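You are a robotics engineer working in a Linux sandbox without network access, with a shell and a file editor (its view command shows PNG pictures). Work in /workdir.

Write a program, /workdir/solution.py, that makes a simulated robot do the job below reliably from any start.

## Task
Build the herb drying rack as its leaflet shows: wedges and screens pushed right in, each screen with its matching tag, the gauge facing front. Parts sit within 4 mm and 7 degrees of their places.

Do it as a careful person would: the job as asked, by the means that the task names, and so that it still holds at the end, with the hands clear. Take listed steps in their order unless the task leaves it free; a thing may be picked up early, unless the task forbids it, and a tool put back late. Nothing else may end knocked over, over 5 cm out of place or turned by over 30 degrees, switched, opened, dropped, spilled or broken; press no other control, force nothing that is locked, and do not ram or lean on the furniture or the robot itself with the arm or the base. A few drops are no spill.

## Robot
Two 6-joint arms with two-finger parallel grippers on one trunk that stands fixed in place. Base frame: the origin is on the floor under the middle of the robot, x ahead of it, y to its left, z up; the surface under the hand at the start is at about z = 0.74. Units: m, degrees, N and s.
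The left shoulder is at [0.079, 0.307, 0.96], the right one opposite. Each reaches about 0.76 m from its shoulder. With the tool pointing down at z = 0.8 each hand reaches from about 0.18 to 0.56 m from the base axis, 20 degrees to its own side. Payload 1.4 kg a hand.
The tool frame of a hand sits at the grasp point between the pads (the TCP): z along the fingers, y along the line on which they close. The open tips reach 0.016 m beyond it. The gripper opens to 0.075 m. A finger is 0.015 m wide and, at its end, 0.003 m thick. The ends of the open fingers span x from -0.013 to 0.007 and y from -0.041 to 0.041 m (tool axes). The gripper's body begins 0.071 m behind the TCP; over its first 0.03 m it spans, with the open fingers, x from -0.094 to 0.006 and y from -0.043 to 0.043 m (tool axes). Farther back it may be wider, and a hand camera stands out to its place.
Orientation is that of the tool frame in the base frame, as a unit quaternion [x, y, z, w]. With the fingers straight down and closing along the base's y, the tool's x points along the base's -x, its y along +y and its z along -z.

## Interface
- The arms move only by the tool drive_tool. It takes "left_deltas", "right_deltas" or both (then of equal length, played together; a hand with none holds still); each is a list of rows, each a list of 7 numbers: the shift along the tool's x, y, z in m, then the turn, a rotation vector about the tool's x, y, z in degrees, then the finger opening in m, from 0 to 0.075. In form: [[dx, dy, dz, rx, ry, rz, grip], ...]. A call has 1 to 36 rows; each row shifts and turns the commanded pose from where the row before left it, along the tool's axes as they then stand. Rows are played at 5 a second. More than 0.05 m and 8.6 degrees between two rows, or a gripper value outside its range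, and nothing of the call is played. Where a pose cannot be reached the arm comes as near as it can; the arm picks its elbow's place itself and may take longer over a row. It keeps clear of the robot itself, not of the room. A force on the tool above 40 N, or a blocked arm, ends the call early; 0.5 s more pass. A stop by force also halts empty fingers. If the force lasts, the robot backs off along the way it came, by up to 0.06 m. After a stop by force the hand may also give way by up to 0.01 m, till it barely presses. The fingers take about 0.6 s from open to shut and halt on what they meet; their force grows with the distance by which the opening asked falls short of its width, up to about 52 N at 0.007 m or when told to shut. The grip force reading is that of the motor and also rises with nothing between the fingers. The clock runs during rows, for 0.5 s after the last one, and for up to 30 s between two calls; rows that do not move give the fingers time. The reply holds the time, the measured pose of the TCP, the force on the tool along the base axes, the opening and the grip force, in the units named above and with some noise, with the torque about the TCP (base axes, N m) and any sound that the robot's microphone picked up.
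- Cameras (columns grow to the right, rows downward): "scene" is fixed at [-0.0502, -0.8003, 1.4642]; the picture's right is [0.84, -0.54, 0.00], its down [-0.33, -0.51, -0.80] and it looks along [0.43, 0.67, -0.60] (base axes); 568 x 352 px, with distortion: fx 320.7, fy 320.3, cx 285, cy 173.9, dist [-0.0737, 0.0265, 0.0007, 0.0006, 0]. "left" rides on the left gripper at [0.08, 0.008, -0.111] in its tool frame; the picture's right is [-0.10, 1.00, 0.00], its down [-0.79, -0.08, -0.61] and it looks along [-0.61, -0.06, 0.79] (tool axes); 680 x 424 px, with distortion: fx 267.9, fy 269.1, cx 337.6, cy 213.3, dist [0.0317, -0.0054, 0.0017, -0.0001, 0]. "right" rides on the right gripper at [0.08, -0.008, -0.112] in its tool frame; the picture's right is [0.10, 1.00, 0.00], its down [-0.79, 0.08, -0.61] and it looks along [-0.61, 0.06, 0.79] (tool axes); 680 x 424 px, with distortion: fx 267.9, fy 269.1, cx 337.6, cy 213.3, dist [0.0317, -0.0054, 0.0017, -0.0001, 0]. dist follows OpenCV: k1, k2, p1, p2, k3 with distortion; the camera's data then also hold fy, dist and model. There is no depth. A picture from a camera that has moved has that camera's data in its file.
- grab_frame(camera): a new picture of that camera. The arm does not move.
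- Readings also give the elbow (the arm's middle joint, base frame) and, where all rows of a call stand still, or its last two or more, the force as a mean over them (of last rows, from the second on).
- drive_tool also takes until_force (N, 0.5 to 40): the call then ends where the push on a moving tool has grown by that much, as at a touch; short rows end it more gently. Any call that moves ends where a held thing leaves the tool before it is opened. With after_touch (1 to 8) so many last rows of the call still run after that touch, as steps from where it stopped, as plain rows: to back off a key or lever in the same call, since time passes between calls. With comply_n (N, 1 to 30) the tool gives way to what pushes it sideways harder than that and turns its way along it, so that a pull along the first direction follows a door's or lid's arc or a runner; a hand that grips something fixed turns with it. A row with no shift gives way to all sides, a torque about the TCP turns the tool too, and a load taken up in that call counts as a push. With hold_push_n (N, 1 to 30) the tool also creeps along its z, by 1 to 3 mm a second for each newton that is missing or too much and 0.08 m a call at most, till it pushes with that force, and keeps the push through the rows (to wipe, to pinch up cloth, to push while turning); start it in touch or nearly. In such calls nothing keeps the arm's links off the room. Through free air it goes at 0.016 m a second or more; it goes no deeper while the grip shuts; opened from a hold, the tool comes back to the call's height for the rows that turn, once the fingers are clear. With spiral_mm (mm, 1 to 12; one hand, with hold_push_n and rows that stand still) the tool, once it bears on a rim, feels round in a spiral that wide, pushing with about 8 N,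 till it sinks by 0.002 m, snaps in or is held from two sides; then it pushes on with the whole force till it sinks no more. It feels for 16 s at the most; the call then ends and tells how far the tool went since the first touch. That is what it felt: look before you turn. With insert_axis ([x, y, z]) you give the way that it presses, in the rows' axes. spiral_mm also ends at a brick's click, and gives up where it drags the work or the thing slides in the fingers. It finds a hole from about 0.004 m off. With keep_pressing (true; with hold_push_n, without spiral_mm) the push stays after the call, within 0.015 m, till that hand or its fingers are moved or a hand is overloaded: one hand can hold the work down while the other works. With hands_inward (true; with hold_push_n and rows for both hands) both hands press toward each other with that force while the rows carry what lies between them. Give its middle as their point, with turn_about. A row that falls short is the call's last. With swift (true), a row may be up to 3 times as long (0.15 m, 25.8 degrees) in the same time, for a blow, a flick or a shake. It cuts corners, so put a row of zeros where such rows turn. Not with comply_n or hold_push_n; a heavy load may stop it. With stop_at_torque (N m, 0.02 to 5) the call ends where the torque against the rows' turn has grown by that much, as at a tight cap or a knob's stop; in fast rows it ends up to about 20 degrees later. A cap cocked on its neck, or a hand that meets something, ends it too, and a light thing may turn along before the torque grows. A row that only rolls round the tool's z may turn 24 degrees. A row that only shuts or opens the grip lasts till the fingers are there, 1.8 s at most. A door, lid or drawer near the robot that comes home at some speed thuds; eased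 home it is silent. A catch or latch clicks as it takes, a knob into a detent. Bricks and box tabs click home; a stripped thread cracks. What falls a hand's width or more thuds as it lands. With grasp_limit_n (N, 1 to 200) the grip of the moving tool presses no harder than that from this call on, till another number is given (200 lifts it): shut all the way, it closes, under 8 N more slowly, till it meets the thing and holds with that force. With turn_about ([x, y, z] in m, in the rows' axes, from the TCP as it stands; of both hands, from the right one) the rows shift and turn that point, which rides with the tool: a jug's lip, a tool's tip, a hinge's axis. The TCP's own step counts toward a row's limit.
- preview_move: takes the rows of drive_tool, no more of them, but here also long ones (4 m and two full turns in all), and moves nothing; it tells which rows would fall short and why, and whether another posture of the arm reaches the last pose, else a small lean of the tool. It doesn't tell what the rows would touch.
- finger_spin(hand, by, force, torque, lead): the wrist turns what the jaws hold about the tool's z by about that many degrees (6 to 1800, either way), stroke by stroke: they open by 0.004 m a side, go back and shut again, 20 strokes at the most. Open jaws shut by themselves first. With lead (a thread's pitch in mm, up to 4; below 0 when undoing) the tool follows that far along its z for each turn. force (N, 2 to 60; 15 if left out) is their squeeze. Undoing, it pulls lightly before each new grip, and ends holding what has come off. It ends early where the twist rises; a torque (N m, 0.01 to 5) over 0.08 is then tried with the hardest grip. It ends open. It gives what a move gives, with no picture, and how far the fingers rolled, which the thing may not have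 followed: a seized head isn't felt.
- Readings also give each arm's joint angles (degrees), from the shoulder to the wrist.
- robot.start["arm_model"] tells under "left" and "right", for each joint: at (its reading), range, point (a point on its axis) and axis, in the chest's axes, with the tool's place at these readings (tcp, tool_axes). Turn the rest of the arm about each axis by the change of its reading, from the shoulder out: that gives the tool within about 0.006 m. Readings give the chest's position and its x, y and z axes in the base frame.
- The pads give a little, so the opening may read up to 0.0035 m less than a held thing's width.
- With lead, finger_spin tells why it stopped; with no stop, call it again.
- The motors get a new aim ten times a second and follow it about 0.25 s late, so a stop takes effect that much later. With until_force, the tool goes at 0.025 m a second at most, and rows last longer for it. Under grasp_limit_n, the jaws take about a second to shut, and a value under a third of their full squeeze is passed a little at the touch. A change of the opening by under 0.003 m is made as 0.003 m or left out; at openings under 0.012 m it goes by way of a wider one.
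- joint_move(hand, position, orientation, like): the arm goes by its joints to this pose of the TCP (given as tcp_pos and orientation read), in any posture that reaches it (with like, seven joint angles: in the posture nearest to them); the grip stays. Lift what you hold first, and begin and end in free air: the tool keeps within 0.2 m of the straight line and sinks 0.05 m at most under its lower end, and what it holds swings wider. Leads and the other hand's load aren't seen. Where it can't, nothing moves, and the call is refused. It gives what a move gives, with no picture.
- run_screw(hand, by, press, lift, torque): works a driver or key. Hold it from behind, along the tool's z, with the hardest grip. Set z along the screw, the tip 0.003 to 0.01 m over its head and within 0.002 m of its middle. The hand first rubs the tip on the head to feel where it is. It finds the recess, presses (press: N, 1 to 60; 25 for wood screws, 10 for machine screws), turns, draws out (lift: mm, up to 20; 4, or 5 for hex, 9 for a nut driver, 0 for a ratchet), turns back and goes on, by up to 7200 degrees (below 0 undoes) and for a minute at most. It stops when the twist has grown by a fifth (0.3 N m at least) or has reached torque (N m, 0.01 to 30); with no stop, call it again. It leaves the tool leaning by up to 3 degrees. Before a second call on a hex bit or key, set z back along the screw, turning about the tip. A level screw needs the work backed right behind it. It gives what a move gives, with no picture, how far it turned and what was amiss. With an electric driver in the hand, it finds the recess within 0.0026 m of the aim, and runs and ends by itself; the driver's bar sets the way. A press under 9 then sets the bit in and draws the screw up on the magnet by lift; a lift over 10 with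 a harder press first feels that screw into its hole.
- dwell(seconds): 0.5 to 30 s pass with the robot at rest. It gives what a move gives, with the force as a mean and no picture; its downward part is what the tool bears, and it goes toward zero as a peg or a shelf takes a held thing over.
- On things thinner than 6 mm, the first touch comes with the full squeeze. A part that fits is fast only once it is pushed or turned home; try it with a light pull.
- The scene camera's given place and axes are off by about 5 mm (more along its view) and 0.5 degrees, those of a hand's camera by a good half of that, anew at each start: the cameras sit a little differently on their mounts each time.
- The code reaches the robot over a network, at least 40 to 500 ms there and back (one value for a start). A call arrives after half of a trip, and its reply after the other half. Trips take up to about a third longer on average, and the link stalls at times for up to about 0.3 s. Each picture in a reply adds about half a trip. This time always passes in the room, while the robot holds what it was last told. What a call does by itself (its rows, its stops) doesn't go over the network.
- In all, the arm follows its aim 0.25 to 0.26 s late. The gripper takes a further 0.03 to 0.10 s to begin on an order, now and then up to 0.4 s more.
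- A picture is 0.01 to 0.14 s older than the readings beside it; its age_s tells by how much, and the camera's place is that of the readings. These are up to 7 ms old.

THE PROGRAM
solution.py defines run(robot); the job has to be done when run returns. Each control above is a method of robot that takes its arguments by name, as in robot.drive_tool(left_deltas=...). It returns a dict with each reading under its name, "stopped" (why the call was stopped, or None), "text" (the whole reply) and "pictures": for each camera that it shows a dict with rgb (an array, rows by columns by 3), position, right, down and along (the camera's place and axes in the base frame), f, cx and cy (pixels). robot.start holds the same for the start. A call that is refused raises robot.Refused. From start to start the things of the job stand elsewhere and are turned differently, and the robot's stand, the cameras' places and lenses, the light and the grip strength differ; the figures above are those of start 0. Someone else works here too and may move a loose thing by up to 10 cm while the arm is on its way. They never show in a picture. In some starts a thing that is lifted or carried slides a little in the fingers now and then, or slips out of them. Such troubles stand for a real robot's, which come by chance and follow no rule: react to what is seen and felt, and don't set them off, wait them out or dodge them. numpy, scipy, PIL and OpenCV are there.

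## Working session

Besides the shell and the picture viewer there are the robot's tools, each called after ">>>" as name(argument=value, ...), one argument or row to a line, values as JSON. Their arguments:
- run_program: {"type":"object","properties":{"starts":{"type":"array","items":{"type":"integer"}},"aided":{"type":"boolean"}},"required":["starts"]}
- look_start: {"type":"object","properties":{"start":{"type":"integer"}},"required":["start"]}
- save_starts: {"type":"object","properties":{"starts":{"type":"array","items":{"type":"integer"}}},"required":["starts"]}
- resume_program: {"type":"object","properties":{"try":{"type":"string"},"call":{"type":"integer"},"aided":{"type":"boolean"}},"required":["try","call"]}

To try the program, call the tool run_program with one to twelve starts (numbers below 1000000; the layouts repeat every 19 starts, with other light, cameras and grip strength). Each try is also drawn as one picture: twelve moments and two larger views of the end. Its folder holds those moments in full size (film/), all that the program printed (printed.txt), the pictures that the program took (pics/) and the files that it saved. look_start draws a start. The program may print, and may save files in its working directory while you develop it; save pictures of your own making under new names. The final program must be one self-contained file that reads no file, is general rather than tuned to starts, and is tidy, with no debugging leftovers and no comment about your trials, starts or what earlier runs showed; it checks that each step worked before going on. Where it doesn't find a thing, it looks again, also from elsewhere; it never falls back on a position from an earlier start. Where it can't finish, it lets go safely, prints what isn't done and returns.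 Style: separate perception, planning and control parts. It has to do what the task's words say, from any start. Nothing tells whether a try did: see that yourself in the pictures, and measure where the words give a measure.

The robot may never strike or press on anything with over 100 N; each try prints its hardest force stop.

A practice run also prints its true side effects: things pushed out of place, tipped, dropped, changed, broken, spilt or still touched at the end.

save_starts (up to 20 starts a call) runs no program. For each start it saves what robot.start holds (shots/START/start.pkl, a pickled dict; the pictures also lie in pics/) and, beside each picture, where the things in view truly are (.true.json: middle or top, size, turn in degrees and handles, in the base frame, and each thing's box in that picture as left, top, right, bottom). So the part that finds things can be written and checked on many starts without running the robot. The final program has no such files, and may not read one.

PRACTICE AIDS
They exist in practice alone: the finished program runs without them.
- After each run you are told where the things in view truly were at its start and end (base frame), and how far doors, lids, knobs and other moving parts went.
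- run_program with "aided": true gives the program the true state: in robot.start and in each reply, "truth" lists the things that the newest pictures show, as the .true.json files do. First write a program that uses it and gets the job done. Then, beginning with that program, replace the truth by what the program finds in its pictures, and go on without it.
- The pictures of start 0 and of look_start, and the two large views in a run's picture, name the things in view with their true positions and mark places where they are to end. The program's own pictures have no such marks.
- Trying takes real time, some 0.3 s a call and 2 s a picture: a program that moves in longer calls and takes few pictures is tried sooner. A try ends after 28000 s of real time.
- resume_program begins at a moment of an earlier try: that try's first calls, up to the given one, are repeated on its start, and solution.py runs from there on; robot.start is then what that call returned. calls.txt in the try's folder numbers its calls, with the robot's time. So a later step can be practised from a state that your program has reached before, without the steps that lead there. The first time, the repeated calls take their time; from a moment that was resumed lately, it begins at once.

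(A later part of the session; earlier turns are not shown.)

>>> run_program(
  starts=[3,4,5,7,8,9,11,13],
  aided=true,
)

```text
start 3: the program ran to its end; ended at 1837 s after 721 calls; force stops 0; side effects: none; picture: runs/038_start3/film.png
truly, at the start (base frame, m): side frame middle [0.584, 0.355, 0.872], turned -90.0 degrees; side frame middle [0.584, 0.303, 0.872], turned 90.0 degrees; top bar middle [0.546, -0.366, 0.76], turned 0.0 degrees; wedge key middle [0.474, -0.067, 0.764], turned 81.0 degrees; wedge key middle [0.474, -0.452, 0.764], turned 31.0 degrees; humidity gauge middle [0.577, -0.431, 0.788], turned -90.0 degrees; nettle screen middle [0.419, -0.184, 0.76], turned -1.0 degrees; nettle tag middle [0.379, 0.298, 0.771], turned -90.0 degrees; calendula screen middle [0.577, 0.169, 0.76], turned -90.0 degrees; calendula tag middle [0.379, 0.36, 0.771], turned -90.0 degrees; lavender screen middle [0.417, 0.169, 0.76], turned -90.0 degrees; lavender tag middle [0.449, 0.298, 0.771], turned -90.0 degrees; chamomile screen middle [0.578, -0.241, 0.76], turned -90.0 degrees; chamomile tag middle [0.449, 0.36, 0.771], turned -90.0 degrees; plantain salve tin middle [0.423, -0.667, 0.749], turned -90.0 degrees; teal work board middle [0.495, -0.036, 0.757], turned -90.0 degrees
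truly, at the end (base frame, m): side frame middle [0.571, 0.034, 0.876], turned -90.0 degrees; side frame middle [0.571, -0.106, 0.876], turned 90.0 degrees; top bar middle [0.571, -0.035, 0.964], turned 90.0 degrees; wedge key middle [0.57, 0.036, 0.985], turned -90.0 degrees; wedge key middle [0.572, -0.107, 0.984], turned 90.0 degrees; humidity gauge middle [0.571, -0.035, 0.99], turned -89.0 degrees; nettle screen middle [0.552, -0.035, 0.808], turned -90.0 degrees; nettle tag middle [0.504, 0.009, 0.819], turned -90.0 degrees; calendula screen middle [0.553, -0.035, 0.846], turned -90.0 degrees; calendula tag middle [0.505, 0.009, 0.857], turned -90.0 degrees; lavender screen middle [0.554, -0.036, 0.884], turned -90.0 degrees; lavender tag middle [0.505, 0.009, 0.895], turned -90.0 degrees; chamomile screen middle [0.553, -0.034, 0.922], turned -90.0 degrees; chamomile tag middle [0.505, 0.011, 0.933], turned -90.0 degrees; teal work board middle [0.495, -0.036, 0.757], turned -90.0 degrees; rack base middle [0.57, -0.036, 0.765], turned -90.0 degrees
BUILT [] True

start 4: the program ran to its end; ended at 1980 s after 882 calls; force stops 0; side effects: none; picture: runs/038_start4/film.png
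truly, at the start (base frame, m): side frame middle [0.575, 0.399, 0.872], turned -92.0 degrees; side frame middle [0.573, 0.347, 0.872], turned 88.0 degrees; top bar middle [0.359, -0.396, 0.76], turned -172.0 degrees; wedge key middle [0.338, -0.034, 0.764], turned 64.0 degrees; wedge key middle [0.578, -0.452, 0.747], turned 8.0 degrees; humidity gauge middle [0.542, -0.3, 0.783], turned -14.0 degrees; nettle screen middle [0.386, -0.19, 0.76], turned -92.0 degrees; nettle tag middle [0.368, 0.35, 0.771], turned -92.0 degrees; calendula screen middle [0.561, 0.214, 0.76], turned -92.0 degrees; calendula tag middle [0.37, 0.412, 0.771], turned -92.0 degrees; lavender screen middle [0.384, 0.212, 0.76], turned -119.0 degrees; lavender tag middle [0.438, 0.347, 0.771], turned -92.0 degrees; chamomile screen middle [0.546, -0.196, 0.76], turned -92.0 degrees; chamomile tag middle [0.44, 0.409, 0.771], turned -92.0 degrees; plantain salve tin middle [0.373, -0.616, 0.749], turned -92.0 degrees; wrapped soap middle [0.532, -0.651, 0.749], turned -8.0 degrees
truly, at the end (base frame, m): side frame middle [0.549, 0.079, 0.876], turned -92.0 degrees; side frame middle [0.544, -0.061, 0.876], turned 88.0 degrees; top bar middle [0.546, 0.009, 0.964], turned 88.0 degrees; wedge key middle [0.543, -0.063, 0.984], turned 88.0 degrees; wedge key middle [0.549, 0.081, 0.985], turned -92.0 degrees; humidity gauge middle [0.546, 0.009, 0.99], turned -92.0 degrees; nettle screen middle [0.529, 0.007, 0.808], turned -92.0 degrees; calendula screen middle [0.529, 0.01, 0.846], turned -92.0 degrees; calendula tag middle [0.483, 0.055, 0.857], turned -92.0 degrees; lavender screen middle [0.528, 0.009, 0.884], turned -92.0 degrees; lavender tag middle [0.482, 0.055, 0.895], turned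 -92.0 degrees; chamomile screen middle [0.528, 0.011, 0.922], turned -92.0 degrees; chamomile tag middle [0.482, 0.057, 0.933], turned -92.0 degrees; teal work board middle [0.471, 0.012, 0.757], turned -92.0 degrees; rack base middle [0.546, 0.009, 0.765], turned -92.0 degrees
Setback: no way was found to handle the wedge
Setback: no way was found to handle the wedge
Setback: no way was found to handle the wedge
Setback: no way was found to handle the wedge
Setback: the nettle screen isn't where it was
Setback: the calendula tag has missed its seat
Setback: the left hand doesn't get to its place
BUILT [] True

start 5: the program ran to its end; ended at 1583 s after 728 calls; force stops 0; side effects: none; picture: runs/038_start5/film.png
truly, at the start (base frame, m): side frame middle [0.612, 0.294, 0.872], turned -92.0 degrees; side frame middle [0.61, 0.242, 0.872], turned 88.0 degrees; top bar middle [0.544, -0.425, 0.76], turned -2.0 degrees; wedge key middle [0.337, -0.438, 0.764], turned 148.0 degrees; wedge key middle [0.382, -0.556, 0.747], turned 165.0 degrees; humidity gauge middle [0.571, -0.491, 0.788], turned -92.0 degrees; nettle screen middle [0.421, -0.295, 0.76], turned -92.0 degrees; nettle tag middle [0.405, 0.245, 0.771], turned -92.0 degrees; calendula screen middle [0.597, 0.109, 0.76], turned -92.0 degrees; calendula tag middle [0.408, 0.307, 0.771], turned -92.0 degrees; lavender screen middle [0.437, 0.115, 0.76], turned -92.0 degrees; lavender tag middle [0.475, 0.243, 0.771], turned -92.0 degrees; chamomile screen middle [0.581, -0.301, 0.76], turned -92.0 degrees; plantain salve tin middle [0.407, -0.72, 0.749], turned -92.0 degrees
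truly, at the end (base frame, m): side frame middle [0.585, -0.026, 0.876], turned -92.0 degrees; side frame middle [0.58, -0.166, 0.876], turned 88.0 degrees; top bar middle [0.582, -0.096, 0.964], turned 88.0 degrees; wedge key middle [0.58, -0.168, 0.985], turned 88.0 degrees; wedge key middle [0.585, -0.025, 0.985], turned -92.0 degrees; humidity gauge middle [0.583, -0.096, 0.99], turned -91.0 degrees; nettle screen middle [0.564, -0.095, 0.808], turned -93.0 degrees; calendula screen middle [0.565, -0.094, 0.846], turned -92.0 degrees; lavender screen middle [0.565, -0.097, 0.884], turned -92.0 degrees; chamomile screen middle [0.564, -0.095, 0.922], turned -92.0 degrees; plantain salve tin middle [0.407, -0.72, 0.749], turned -92.0 degrees; wrapped soap middle [0.565, -0.756, 0.749], turned -8.0 degrees; teal work board middle [0.507, -0.093, 0.757], turned -92.0 degrees; rack base middle [0.582, -0.096, 0.765], turned -92.0 degrees
BUILT [] True

start 7: the program ran to its end; ended at 2312 s after 1007 calls; force stops 0; side effects: none; picture: runs/038_start7/film.png
truly, at the start (base frame, m): side frame middle [0.522, 0.252, 0.872], turned -91.0 degrees; side frame middle [0.522, 0.2, 0.872], turned 89.0 degrees; top bar middle [0.475, -0.469, 0.76], turned -1.0 degrees; wedge key middle [0.332, -0.211, 0.764], turned 18.0 degrees; wedge key middle [0.541, -0.531, 0.764], turned -153.0 degrees; humidity gauge middle [0.334, -0.581, 0.758], turned -13.0 degrees; nettle screen middle [0.335, -0.342, 0.76], turned -165.0 degrees; nettle tag middle [0.317, 0.197, 0.771], turned -91.0 degrees; calendula screen middle [0.513, 0.066, 0.76], turned -91.0 degrees; calendula tag middle [0.317, 0.259, 0.771], turned -91.0 degrees; lavender screen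 middle [0.353, 0.068, 0.76], turned -91.0 degrees; lavender tag middle [0.387, 0.196, 0.771], turned -91.0 degrees; chamomile screen middle [0.508, -0.344, 0.76], turned -91.0 degrees; chamomile tag middle [0.387, 0.258, 0.771], turned -91.0 degrees; teal work board middle [0.428, -0.138, 0.757], turned -91.0 degrees; rack base middle [0.503, -0.139, 0.765], turned -91.0 degrees
truly, at the end (base frame, m): side frame middle [0.505, -0.069, 0.876], turned -91.0 degrees; side frame middle [0.503, -0.209, 0.876], turned 89.0 degrees; top bar middle [0.504, -0.14, 0.964], turned 89.0 degrees; wedge key middle [0.503, -0.212, 0.985], turned 89.0 degrees; wedge key middle [0.505, -0.067, 0.985], turned -91.0 degrees; humidity gauge middle [0.504, -0.14, 0.99], turned -90.0 degrees; nettle screen middle [0.486, -0.139, 0.808], turned -91.0 degrees; calendula screen middle [0.487, -0.141, 0.846], turned -91.0 degrees; lavender screen middle [0.486, -0.138, 0.884], turned -90.0 degrees; chamomile screen middle [0.487, -0.138, 0.922], turned -91.0 degrees; plantain salve tin middle [0.347, -0.768, 0.749], turned -91.0 degrees; teal work board middle [0.428, -0.138, 0.757], turned -91.0 degrees; rack base middle [0.503, -0.139, 0.765], turned -91.0 degrees; wrapped soap middle [0.506, -0.799, 0.749], turned -7.0 degrees
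Setback: the gauge is stuck on its way in
Setback: the left hand doesn't get to its place
Setback: the gauge does not go in
BUILT [] True

start 8: the program ran to its end; ended at 2438 s after 968 calls; force stops 0; side effects: none; picture: runs/038_start8/film.png
truly, at the start (base frame, m): side frame middle [0.604, 0.313, 0.872], turned -95.0 degrees; side frame middle [0.599, 0.262, 0.872], turned 85.0 degrees; top bar middle [0.498, -0.401, 0.76], turned -5.0 degrees; wedge key middle [0.303, -0.446, 0.764], turned 130.0 degrees; wedge key middle [0.633, -0.442, 0.747], turned -90.0 degrees; humidity gauge middle [0.526, -0.514, 0.771], turned -101.0 degrees; nettle screen middle [0.382, -0.265, 0.76], turned -95.0 degrees; nettle tag middle [0.395, 0.276, 0.771], turned -95.0 degrees; calendula screen middle [0.579, 0.129, 0.76], turned -95.0 degrees; calendula tag middle [0.401, 0.337, 0.771], turned -95.0 degrees; lavender screen middle [0.42, 0.144, 0.76], turned -95.0 degrees; chamomile screen middle [0.542, -0.279, 0.76], turned -95.0 degrees; chamomile tag middle [0.47, 0.331, 0.771], turned -95.0 degrees; plantain salve tin middle [0.346, -0.689, 0.749], turned -95.0 degrees; wrapped soap middle [0.502, -0.733, 0.749], turned -11.0 degrees
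truly, at the end (base frame, m): side frame middle [0.561, -0.005, 0.876], turned -95.0 degrees; side frame middle [0.548, -0.144, 0.876], turned 85.0 degrees; top bar middle [0.554, -0.075, 0.964], turned 85.0 degrees; wedge key middle [0.547, -0.147, 0.985], turned 85.0 degrees; wedge key middle [0.56, -0.004, 0.985], turned -97.0 degrees; humidity gauge middle [0.554, -0.075, 0.99], turned -95.0 degrees; nettle screen middle [0.536, -0.071, 0.808], turned -96.0 degrees; nettle tag middle [0.493, -0.022, 0.819], turned -97.0 degrees; calendula screen middle [0.537, -0.071, 0.846], turned -95.0 degrees; calendula tag middle [0.493, -0.022, 0.857], turned -95.0 degrees; lavender screen middle [0.537, -0.074, 0.884], turned -95.0 degrees; lavender tag middle [0.493, -0.025, 0.895], turned -95.0 degrees; chamomile screen middle [0.536, -0.071, 0.922], turned -95.0 degrees; chamomile tag middle [0.492, -0.022, 0.933], turned -95.0 degrees; rack base middle [0.553, -0.075, 0.765], turned -95.0 degrees; teal work board middle [0.479, -0.068, 0.757], turned -95.0 degrees
Setback: the left arm was stopped: stopped in row 7 (left hand): the held thing left the tool; the commanded pose is now the measured one
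solution.py:3256: UserWarning: Gimbal lock detected. Setting third angle to zero since it is not possible to uniquely determine all angles.
  if not quiet: _log(_n,' '.join(s for s in map(_short,[*a,*k.values()]) if s!='.')); _D.depth+=1
Setback: the calendula screen was not found
Setback: the fingers did not close on the calendula screen
Setback: the calendula screen has shifted in the fingers
Setback: no way was found to handle the calendula screen
BUILT [] True

start 9: the program ran to its end; ended at 2033 s after 907 calls; force stops 0; side effects: none; picture: runs/038_start9/film.png
truly, at the start (base frame, m): side frame middle [0.612, 0.331, 0.872], turned -96.0 degrees; side frame middle [0.607, 0.28, 0.872], turned 84.0 degrees; top bar middle [0.497, -0.381, 0.76], turned -6.0 degrees; wedge key middle [0.373, -0.429, 0.764], turned -172.0 degrees; wedge key middle [0.317, -0.476, 0.759], turned 94.0 degrees; humidity gauge middle [0.512, -0.474, 0.783], turned -112.0 degrees; nettle screen middle [0.383, -0.244, 0.76], turned -96.0 degrees; nettle tag middle [0.402, 0.296, 0.771], turned -96.0 degrees; calendula screen middle [0.585, 0.147, 0.76], turned -96.0 degrees; calendula tag middle [0.409, 0.358, 0.771], turned -96.0 degrees; lavender screen middle [0.426, 0.164, 0.76], turned -96.0 degrees; lavender tag middle [0.472, 0.289, 0.771], turned -96.0 degrees; chamomile screen middle [0.542, -0.26, 0.76], turned -96.0 degrees; chamomile tag middle [0.478, 0.351, 0.771], turned -96.0 degrees; teal work board middle [0.481, -0.048, 0.757], turned -96.0 degrees; rack base middle [0.556, -0.056, 0.765], turned -96.0 degrees
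truly, at the end (base frame, m): side frame middle [0.564, 0.014, 0.876], turned -96.0 degrees; side frame middle [0.55, -0.126, 0.876], turned 84.0 degrees; top bar middle [0.557, -0.056, 0.964], turned 84.0 degrees; wedge key middle [0.564, 0.015, 0.985], turned -96.0 degrees; wedge key middle [0.549, -0.126, 0.985], turned 86.0 degrees; humidity gauge middle [0.557, -0.056, 0.99], turned -98.0 degrees; nettle screen middle [0.539, -0.054, 0.808], turned -96.0 degrees; nettle tag middle [0.496, -0.005, 0.819], turned -95.0 degrees; calendula screen middle [0.54, -0.056, 0.846], turned -96.0 degrees; calendula tag middle [0.496, -0.007, 0.857], turned -94.0 degrees; lavender screen middle [0.539, -0.052, 0.884], turned -96.0 degrees; lavender tag middle [0.496, -0.003, 0.895], turned -96.0 degrees; chamomile screen middle [0.539, -0.055, 0.922], turned -96.0 degrees; chamomile tag middle [0.497, -0.006, 0.933], turned -96.0 degrees; teal work board middle [0.482, -0.048, 0.757], turned -96.0 degrees; rack base middle [0.556, -0.056, 0.765], turned -96.0 degrees
Setback: the side frame isn't where it was
Setback: the side frame does not go in
Setback: the calendula tag has missed its seat
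Setback: the calendula tag isn't seen in the hand
Setback: the calendula tag isn't seen in its seat
BUILT [] True

start 11: the program ran to its end; ended at 576 s after 237 calls; force stops 0; side effects: dr bar is still touched; picture: runs/038_start11/film.png
truly, at the start (base frame, m): side frame middle [0.519, 0.322, 0.872], turned -87.0 degrees; side frame middle [0.522, 0.27, 0.872], turned 93.0 degrees; top bar middle [0.521, -0.4, 0.76], turned 3.0 degrees; wedge key middle [0.349, -0.086, 0.764], turned 144.0 degrees; wedge key middle [0.483, -0.516, 0.747], turned -176.0 degrees; humidity gauge middle [0.56, -0.496, 0.783], turned -62.0 degrees; nettle screen middle [0.386, -0.283, 0.76], turned -87.0 degrees; nettle tag middle [0.318, 0.253, 0.771], turned -87.0 degrees; calendula screen middle [0.539, 0.149, 0.76], turned -74.0 degrees; calendula tag middle [0.314, 0.315, 0.771], turned -87.0 degrees; lavender screen middle [0.362, 0.126, 0.76], turned -87.0 degrees; lavender tag middle [0.387, 0.257, 0.771], turned -87.0 degrees; chamomile screen middle [0.546, -0.273, 0.76], turned -87.0 degrees; chamomile tag middle [0.384, 0.319, 0.771], turned -87.0 degrees; teal work board middle [0.452, -0.074, 0.757], turned -87.0 degrees; rack base middle [0.527, -0.069, 0.765], turned -87.0 degrees
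truly, at the end (base frame, m): side frame middle [0.524, 0.001, 0.876], turned -87.0 degrees; side frame middle [0.531, -0.139, 0.876], turned 93.0 degrees; top bar middle [0.374, -0.113, 0.924], turned -83.0 degrees; wedge key middle [0.35, -0.084, 0.764], turned 146.0 degrees; wedge key middle [0.483, -0.516, 0.747], turned -176.0 degrees; humidity gauge middle [0.56, -0.496, 0.783], turned -62.0 degrees; nettle screen middle [0.387, -0.282, 0.76], turned -87.0 degrees; calendula screen middle [0.539, 0.15, 0.76], turned -74.0 degrees; lavender screen middle [0.363, 0.127, 0.76], turned -87.0 degrees; chamomile screen middle [0.547, -0.273, 0.76], turned -87.0 degrees; teal work board middle [0.452, -0.073, 0.757], turned -87.0 degrees; rack base middle [0.527, -0.069, 0.765], turned -87.0 degrees; herb drying rack leaflet middle [0.766, -0.141, 0.873], turned -84.0 degrees
Setback: the right hand doesn't get to its place
Setback: no way was found to handle the top bar
Setback: no way was found to handle the top bar
Setback: no way was found to handle the top bar
Setback: no way was found to handle the top bar
Setback: no way was found to handle the top bar
Setback: no way was found to handle the top bar
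CRASH

start 13: the program ran to its end; ended at 2017 s after 823 calls; force stops 0; side effects: none; picture: runs/038_start13/film.png
truly, at the start (base frame, m): side frame middle [0.59, 0.248, 0.872], turned -94.0 degrees; side frame middle [0.586, 0.196, 0.872], turned 86.0 degrees; top bar middle [0.41, -0.529, 0.76], turned -103.0 degrees; wedge key middle [0.314, -0.44, 0.764], turned -100.0 degrees; wedge key middle [0.522, -0.458, 0.764], turned -75.0 degrees; humidity gauge middle [0.525, -0.535, 0.788], turned -94.0 degrees; nettle screen middle [0.381, -0.335, 0.76], turned -94.0 degrees; nettle tag middle [0.381, 0.206, 0.771], turned -94.0 degrees; calendula screen middle [0.569, 0.063, 0.76], turned -94.0 degrees; calendula tag middle [0.386, 0.267, 0.771], turned -94.0 degrees; lavender screen middle [0.409, 0.074, 0.76], turned -94.0 degrees; lavender tag middle [0.451, 0.201, 0.771], turned -94.0 degrees; chamomile screen middle [0.54, -0.346, 0.76], turned -94.0 degrees; chamomile tag middle [0.456, 0.262, 0.771], turned -94.0 degrees; teal work board middle [0.473, -0.136, 0.757], turned -94.0 degrees; rack base middle [0.547, -0.141, 0.765], turned -94.0 degrees
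truly, at the end (base frame, m): side frame middle [0.553, -0.071, 0.876], turned -94.0 degrees; side frame middle [0.543, -0.211, 0.876], turned 86.0 degrees; top bar middle [0.549, -0.142, 0.964], turned 86.0 degrees; wedge key middle [0.543, -0.214, 0.985], turned 86.0 degrees; wedge key middle [0.554, -0.069, 0.985], turned -94.0 degrees; humidity gauge middle [0.549, -0.142, 0.99], turned -91.0 degrees; nettle screen middle [0.531, -0.141, 0.808], turned -94.0 degrees; nettle tag middle [0.486, -0.094, 0.819], turned -94.0 degrees; calendula screen middle [0.531, -0.14, 0.846], turned -94.0 degrees; calendula tag middle [0.486, -0.093, 0.857], turned -94.0 degrees; lavender screen middle [0.53, -0.138, 0.884], turned -94.0 degrees; lavender tag middle [0.486, -0.09, 0.895], turned -94.0 degrees; chamomile screen middle [0.531, -0.14, 0.922], turned -94.0 degrees; chamomile tag middle [0.486, -0.093, 0.933], turned -94.0 degrees; teal work board middle [0.473, -0.136, 0.757], turned -94.0 degrees; rack base middle [0.548, -0.141, 0.765], turned -94.0 degrees
BUILT [] True
```

```bash
cd /workdir; ls; tail -40 runs/038_start11/log.txt; tail -5 /tmp/mem.log; wc -l src/*
```

```text
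build.py
db
dev
lb
lg
pics
runs
shots
solution.py
src
start0
tab.py
tab.txt
v
    (self.insert if transfer.target.seat else self.set_down)(part, transfer.target)
    ~~~~~~~~~~~~~~~~~~~~~~~~~~~~~~~~~~~~~~~~~~~~~~~~~~~~~~~~^^^^^^^^^^^^^^^^^^^^^^^
  File "solution.py", line 3261, in g
    r=_f(*a,**k)
  File "solution.py", line 2973, in insert
    postures = self.carry(part, station)
  File "solution.py", line 2883, in carry
    self.rig.travel(part.parent, postures[-1], postures)
    ~~~~~~~~~~~~~~~^^^^^^^^^^^^^^^^^^^^^^^^^^^^^^^^^^^^^
  File "solution.py", line 2658, in travel
    if (idle and Space(self.world, arm).apart(postures) < TRAVEL_CLEARANCE) or not self.try_travel(arm, goal):
                                                                                   ~~~~~~~~~~~~~~~^^^^^^^^^^^
  File "solution.py", line 3375, in g
    r=f(*a,**k); note(r,*a,**k); return r
  File "solution.py", line 3375, in g
    r=f(*a,**k); note(r,*a,**k); return r
                 ~~~~^^^^^^^^^^
  File "solution.py", line 3387, in f
    if s or what.startswith('settle') or rig.world.load_of(arm): _log(' ',what,'err',e,'trim',o.trim/DEG,'f',_D.reply[arm.side+'_force'],s)
                                                                                                             ~~~~~~~~^^^^^^^^^^^^^^^^^^^
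KeyError: 'left_force'

  105 c237  board (459.2 -70.0 751.7|3.7 -0.0 0.0)
  105 c237    rack base         True (76.1 0.0 0.3|-0.0 -0.2 -0.3) truth c237 d=[8.1 4.  0.1] yaw -87 (est -86) tilt 0
  105 c237    side frame        True (75.9 -72.4 25.8|-0.1 -0.2 0.0) truth c237 d=[ 8.2  3.7 -0.9] yaw 93 (est -86) tilt 0
  105 c237    side frame        True (77.1 71.4 25.7|179.5 -0.1 -0.1) truth c237 d=[ 7.8  2.9 -1.1] yaw -87 (est -267) tilt 0
  105 c237    top bar           True (-79.5 -35.0 163.1|3.3 0.0 -0.7) truth c237 d=[ 8.1  3.1 -1.2] yaw -83 (est -83) tilt 1
  105 c237    wedge             True (-103.1 -5.1 -0.1|-40.7 0.2 -0.0) truth c237 d=[ 6.9  2.2 -0.4] yaw 146 (est -127) tilt 3
  105 c237    wedge             True (5.1 -431.5 -5.1|1.0 0.0 90.1) truth c237 d=[10.3  3.9 -0.3] yaw -176 (est -85) tilt 90
  105 c237    nettle screen     True (-77.1 -204.9 0.2|-0.0 0.0 -0.1) truth c237 d=[ 8.1  2.6 -0. ] yaw -87 (est -86) tilt 0
  105 c237    nettle tag        True (-115.3 334.1 4.8|0.2 0.4 -0.1) truth c47 d=[ 4.7  3.  -0.5] yaw -87 (est -86) tilt 0
  105 c237    calendula screen  True (100.4 217.0 -0.1|12.5 0.0 0.3) truth c237 d=[ 6.1  2.9 -0.3] yaw -74 (est -74) tilt 0
  105 c237    calendula tag     True (-115.1 396.1 5.0|-0.4 0.0 0.1) truth c47 d=[ 4.8  2.9 -0.2] yaw -87 (est -87) tilt 0
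  105 c237    lavender screen   True (-77.0 204.7 0.1|0.2 -0.0 0.3) truth c237 d=[ 5.8  2.3 -0.1] yaw -87 (est -86) tilt 0
  105 c237    lavender tag      True (-45.0 334.4 4.7|-0.2 0.0 0.2) truth c130 d=[ 5.7  3.8 -0.5] yaw -87 (est -86) tilt 0
  105 c237    chamomile screen  True (83.0 -205.0 0.0|-0.1 -0.1 -0.0) truth c237 d=[ 7.9  3.8 -0.3] yaw -87 (est -86) tilt 0
  105 c237    chamomile tag     True (-45.3 395.9 4.9|-0.6 0.2 -0.1) truth c130 d=[ 4.5  3.2 -0.4] yaw -87 (est -87) tilt 0
  105 c237    gauge             True (83.3 -428.3 0.6|24.3 -0.3 0.2) truth c237 d=[ 9.8  3.8 -0. ] yaw -62 (est -62) tilt 0
  105 c237  MEM 438
  105 c237  {'plan_path': (63, 12), 'picture': (63, 3), 'fuse': (62, 37), 'find_board': (1, 2), 'ranked_views': (48, 14), 'scan': (1, 6), 'lying_places': (22, 11), 'examine': (8, 22), 'find': (8, 29), 'choose': (3, 12), 'take': (3, 9), 'observe': (4, 9), 'seek': (4, 0), 'back_out': (2, 0), 'advance': (2, 0), 'insert': (3, 13), 'next_move': (12, 67), 'sits_right': (16, 20), 'park': (8, 1), 'set_down': (1, 2), 'recover': (7, 1), 'hand_over': (1, 2)}
07:24:13 Mem: 3984 369 3316 13 544 3615 0.04
07:24:43 Mem: 3984 356 3545 13 328 3628 0.02
07:25:13 Mem: 3984 365 3568 13 296 3619 0.01
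07:25:43 Mem: 3984 361 3590 13 278 3623 0.01
07:26:13 Mem: 3984 361 3590 13 278 3623 0.00
    28 src/00_head.py
   142 src/10_geometry.py
   268 src/20_shapes.py
   125 src/25_parts.py
   156 src/30_arm.py
   166 src/40_estimate.py
   267 src/42_picture.py
   425 src/44_world.py
   139 src/46_find.py
   233 src/50_space.py
   420 src/52_grips.py
    79 src/54_views.py
   219 src/60_control.py
   141 src/70_scout.py
   229 src/74_handle.py
   197 src/78_build.py
  3234 total
```

```bash
cd /workdir; awk '{print $4, $NF}' /tmp/mem.log | sort -n | tail -3; nproc; ./lb 038_start11 150 240 | cut -c1-220 | head -120
```

```text
2477 0.63
2488 1.16
2552 0.74
2
c151 SEATED left frame off (0.0 1.3 0.6|-0.0 -0.2 -0.1)
c151 ==== STEP top bar
c151 plan top bar r48 c2.31 (48 -329 22|-0 -5 -0) > (-111 8 22|-69 -5 0)
c154 ERR top b [ 5.2 -7.5 0. ] tilt 0/0
c162 ERR top b [-5.8 -9.5 6.7] tilt 1/0
c167 ERR top b [ 1.3 -3.9 -1.2] tilt 1/1
c176 settle FAILED err [-2.6 -2. 20.6] 
c177 !!  right hand doesn't get to its place
c181 SEATED right frame off (-0.6 -1.5 -0.5|-0.1 0.1 -0.2)
c183 SEATED left frame off (-0.1 0.8 0.3|-0.2 -0.4 -0.3)
c183 plan top bar None
c183 !! Setback no way was found to handle the top bar
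c189 SEATED right frame off (-0.3 -1.1 -0.9|-0.2 0.2 0.7)
c191 SEATED left frame off (-0.7 0.8 0.2|-0.5 -0.1 -0.4)
c191 plan top bar None
c191 !! Setback no way was found to handle the top bar
c195 SEATED right frame off (-0.2 -0.8 -0.8|-0.3 0.1 -0.3)
c197 SEATED left frame off (-0.8 0.6 -0.0|-0.7 -0.1 -0.3)
c197 plan top bar None
c197 !! Setback no way was found to handle the top bar
c201 SEATED right frame off (-0.1 -0.8 -1.1|-0.4 0.1 0.3)
c203 SEATED left frame off (-1.1 0.6 -0.2|-0.6 -0.3 -0.1)
c203 plan top bar None
c203 !! Setback no way was found to handle the top bar
c207 SEATED right frame off (-0.4 -0.6 -0.9|-0.4 0.1 0.0)
c209 SEATED left frame off (-1.0 0.7 -0.1|-0.5 -0.2 -0.4)
c209 plan top bar None
c209 !! Setback no way was found to handle the top bar
c213 SEATED right frame off (-0.1 -0.6 -1.3|-0.2 0.2 0.3)
c215 SEATED left frame off (-0.7 0.7 -0.3|-0.4 -0.3 -0.3)
c215 plan top bar None
c215 !! Setback no way was found to handle the top bar
c219 SEATED right frame off (-0.0 -0.5 -1.1|-0.2 0.0 0.3)
c221 SEATED left frame off (-0.8 0.5 0.0|-0.5 -0.3 -0.3)
c221 plan top bar r48 c2.89 (-103 4 40|-68 -3 2) > (-75 -43 182|-86 -4 0)
c237 path left 3s NONE
```

```bash
cd /workdir; cat src/60_control.py
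```

```text
# ==================================================================================================
# Control.  The joints act like springs between their commands and their angles, so a load is carried
# and a push is made by commanding the joints ahead of where they are meant to be.
# ==================================================================================================

JOINT_STIFFNESS = np.array([80, 80, 80, 10, 10, 10])        # newton metres for each radian
LARGEST_TRIM = 11 * MM, 3 * DEG
TRIM_GAINS = (0.8, 0.55, 0.45, 0.4, 0.4, 0.4, 0.4, 0.4)
LARGEST_TRAIL = 20 * MM
NO_FORCE_LIMIT = 200
ROWS_PER_CALL = 36
FASTEST_ROW = 35 * MM
FASTEST_LOADED_ROW = 20 * MM
LARGEST_ROW_TURN = 7 * DEG


class Setback(Exception):
    """A step did not go as planned; it may be tried again."""


def commanded_pose(arm, joints):
    """The pose, in the robot's frame, that is read at these joint angles."""
    return ARM_ROOTS[arm.side] @ tool_pose(joints)


def pushing_lead(arm, joints, point, force):
    """How far commands must be ahead for a point in the tool's axes to push with a force in the board's."""
    links, force = link_poses(joints), force @ arm.parent.pose[:3, :3]
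    moment = np.cross(place_of(links[..., 6, :, :], point), force)
    twists = joint_twists(links)
    return (twists[..., :3] @ force + (twists[..., 3:] @ moment[..., None])[..., 0]) / JOINT_STIFFNESS


def limited(trim, joints):
    """A trim of the commands, scaled down if it would move the tool too far."""
    return trim / max(1, *np.divide(gap_between(tool_pose(joints), tool_pose(joints + trim)), LARGEST_TRIM))


def paced(poses, gaps, fastest):
    """The indices that thin closely spaced poses to rows, which are the shorter the less clearance there is."""
    shifts, angles = gap_between(poses[:-1], poses[1:])
    travelled = np.cumsum(shifts + 0.1 * angles)
    near = np.array([gaps[max(0, i - 8):i + 10].min() for i in range(len(shifts))])
    steps = np.clip(np.minimum(0.8 * near, 6 * MM + 0.6 * np.minimum(travelled, travelled[-1] - travelled)), 4 * MM, fastest)
    indices, filled = [], 0.0
    for index, share in enumerate(np.maximum((shifts + 0.1 * angles) / steps, angles / LARGEST_ROW_TURN)):
        if filled + share > 1 and filled > 0:
            indices.append(index)
            filled = 0.0
        filled += share
    return [*indices, len(poses) - 1]


class Orders:
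    """What an arm was last told: the joint angles that it is meant to have, by how much its commands
    are ahead of them, the share of that which makes up for friction, and the opening.  After a stop,
    or after many small rows, the commanded pose is in doubt till it has been set anew."""

    def __init__(self, joints):
        self.opening, self.in_doubt = FULL_OPENING, False
        self.restart(joints)

    def restart(self, joints):
        self.aim, self.lead, self.trim = joints, np.zeros(6), np.zeros(6)


class Rig:
    """The robot's controls, kept in step with the estimate."""

    def __init__(self, robot, world):
        self.robot, self.world = robot, world
        self.orders = {arm: Orders(arm.joints) for arm in world.arms}
        self.angles = {arm: robot.start[arm.side + "_joint angles"] for arm in world.arms}

    def _take(self, reply):
        for arm in self.world.arms:
            if arm.side + "_tcp_pos" in reply:
                self.world.estimate.arm_moved(arm, read_joints(reply, arm.side))
                arm.opening, self.angles[arm] = max(reply[arm.side + "_grip_width"], 0.0), reply[arm.side + "_joint angles"]

    def drive(self, arm, aims, leads, still=0, **options):
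        """Plays rows of joint angles and leads, followed by some rows that stand still."""
        orders = self.orders[arm]
        poses = [commanded_pose(arm, orders.aim + orders.lead)]
        for pose in commanded_pose(arm, aims + leads):
            shift, angle = gap_between(poses[-1], pose)
            count = 1 + int(max(shift / FASTEST_ROW, angle / LARGEST_ROW_TURN) / 1.15)
            poses.extend(blend(poses[-1], pose, np.arange(1, count + 1) / count))
        poses = np.array(poses + poses[-1:] * still)
        twists = pose_twist(invert(poses[:-1]) @ poses[1:]) / (1, 1, 1, DEG, DEG, DEG)
        rows = [[*twist, orders.opening] for twist in twists.round(6).tolist()]
        for first in range(0, len(rows), ROWS_PER_CALL):
            try:
                reply = self.robot.drive_tool(**{arm.side + "_deltas": rows[first:first + ROWS_PER_CALL]}, **options)
            except self.robot.Refused as refusal:
                reply = {"stopped": f"refused, {refusal}"}
            self._take(reply)
            trouble = reply["stopped"] or ("out of reach" in reply["text"] and "out of reach")
            if trouble:
                for each in self.world.arms:
                    self.orders[each].restart(each.joints)
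                    self.orders[each].in_doubt = True
                raise Setback(f"the {arm.side} arm was stopped: {trouble}")
        orders.aim, orders.lead = aims[-1], leads[-1]

    def renew_command(self, arm):
        orders = self.orders[arm]
        pose, orders.in_doubt = commanded_pose(arm, orders.aim + orders.lead), False
        with suppress(self.robot.Refused):
            self._take(self.robot.joint_move(hand=arm.side, position=pose[:3, 3].tolist(), like=list(map(float, self.angles[arm])),
                                             orientation=Rotation.from_matrix(pose[:3, :3]).as_quat().tolist()))

    def pause(self):
        self._take(self.robot.dwell(seconds=1.0))

    def set_fingers(self, arm, opening):
        orders, opening = self.orders[arm], float(np.clip(opening, 0, FULL_OPENING))
        if abs(opening - orders.opening) > 0.5 * MM:
            orders.opening = opening
            self.drive(arm, orders.aim[None], orders.lead[None], 2)

    def shut_fingers(self, arm, force=NO_FORCE_LIMIT):
        orders = self.orders[arm]
        orders.opening = 0.0
        self.drive(arm, orders.aim[None], orders.lead[None], 4, grasp_limit_n=force)

    def carrying_lead(self, arm, joints):
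        part = self.world.load_of(arm)
        if part is None:
            return np.zeros_like(joints)
        return pushing_lead(arm, joints, place_of(part.value, part.shape.mass_centre), part.kind.weight * Z)

    def follow(self, arm, tools, push=None, still=0):
        """Takes the tool through true poses, one for each row.  A push, given as a point in the tool's
        axes and a force, builds up on the way."""
        orders, aims = self.orders[arm], arm.joints_for(tools)
        if joint_room(aims).min() < min(joint_room(orders.aim), 0) - 2 * DEG:
            raise Setback(f"the {arm.side} arm can't reach that far")
        lead = orders.trim + self.carrying_lead(arm, aims[-1]) + (pushing_lead(arm, aims[-1], *push) if push else 0)
        self.drive(arm, aims, np.linspace(orders.lead, lead, len(aims) + 1)[1:], still)

    def glide(self, arm, tool, push=None, step=4 * MM, rows=1, still=0):
        """Moves the tool straight to a true pose, in at least some number of rows."""
        start = arm.links_at(self.orders[arm].aim)[6]
        shift, angle = gap_between(start, tool)
        count = max(rows, 1 + int(max(shift / step, angle / (LARGEST_ROW_TURN / 2))))
        self.follow(arm, blend(start, tool, np.arange(1, count + 1) / count), push, still)

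    def settle(self, arm, tool, points, tolerance, free_way=0 * Z):
        """Goes to a pose, and trims the commands till points that ride with the tool are near their
        places.  Along a free way they need be only a third as near."""
        orders = self.orders[arm]
        self.glide(arm, tool)
        for gain in TRIM_GAINS:
            errors = transform(arm.pose, points) - transform(tool, points)
            if length(errors - 2 / 3 * np.outer(errors @ free_way, free_way)).max() < tolerance:
                return
            orders.trim = limited(orders.trim + gain * (orders.aim - arm.joints), orders.aim)
            self.glide(arm, tool)
        if length(transform(arm.pose, points) - transform(tool, points)).max() > tolerance + 5 * MM:
            raise Setback(f"the {arm.side} hand doesn't get to its place")

    def stir(self, arm, tool, push, radius):
        """Keeps up a push while the tool circles across it, ever wider and then back to the middle."""
        radii = radius * np.interp(np.arange(36), (0, 29, 35), (0.2, 1, 0))
        angles = np.arange(36) * 40 * DEG + self.world.rng.uniform(0, 2 * np.pi)
        offsets = np.column_stack([np.cos(angles), np.sin(angles), 0 * angles]) @ aligning(Z, unit(push[1])).T
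        self.follow(arm, shifted(tool, radii[:, None] * offsets), push)

    def relax(self, arm):
        """Takes the commands back to where the joints are, so that the hand stays put when it lets go."""
        orders = self.orders[arm]
        orders.trim, orders.in_doubt = np.zeros(6), True
        self.drive(arm, np.linspace(orders.aim, arm.joints, 4)[1:], np.linspace(orders.lead, orders.trim, 4)[1:])

    def try_travel(self, arm, goal):
        """Goes to a posture if there is a free way to it as things stand."""
        path, orders = plan_path(self.world, arm, goal, arm.opening), self.orders[arm]
        if path is not None:
            if orders.in_doubt:
                self.renew_command(arm)
            fastest = FASTEST_LOADED_ROW if self.world.load_of(arm) else FASTEST_ROW
            aims = path[0][paced(tool_pose(path[0]), path[1], fastest)]
            orders.trim = np.zeros(6)
            self.drive(arm, aims, self.carrying_lead(arm, aims), 1)
            if gap_between(tool_pose(arm.joints), tool_pose(goal))[0] > LARGEST_TRAIL:
                orders.restart(arm.joints)
                orders.in_doubt = True
                raise Setback(f"the {arm.side} arm has not arrived")
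        return path is not None

    def try_park(self, arm, postures=NO_POSTURES):
        postures = np.vstack([postures, self.world.other_arm(arm).joints])
        return any(self.try_travel(arm, goal) for goal in parking_postures(self.world, arm, postures)[:3])

    def park(self, arm, postures=NO_POSTURES):
        """Takes an arm out of the way of some postures of the other one, which goes first if it has this one shut in."""
        if not (self.try_park(arm, postures) or (self.try_park(self.world.other_arm(arm)) and self.try_park(arm, postures))):
            raise Setback(f"the {arm.side} arm can't make way")

    def rise(self, arm):
        if arm.pose[2, 3] < 100 * MM:
            self.park(arm, NO_POSTURES)

    def travel(self, arm, goal, later=()):
        """Goes to a posture.  The other arm, if it holds nothing, makes way for it and for postures to
        be taken later."""
        postures, other = np.vstack([goal, *later]), self.world.other_arm(arm)
        idle = self.world.load_of(other) is None
        if (idle and Space(self.world, arm).apart(postures) < TRAVEL_CLEARANCE) or not self.try_travel(arm, goal):
            if idle:
                self.park(other, postures)
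            if not self.try_travel(arm, goal):
                raise Setback(f"there is no free way for the {arm.side} arm")

    def picture(self, arm):
        return self.world.picture(arm, self.robot.grab_frame(camera=arm.side)["pictures"][arm.side]["rgb"])
```

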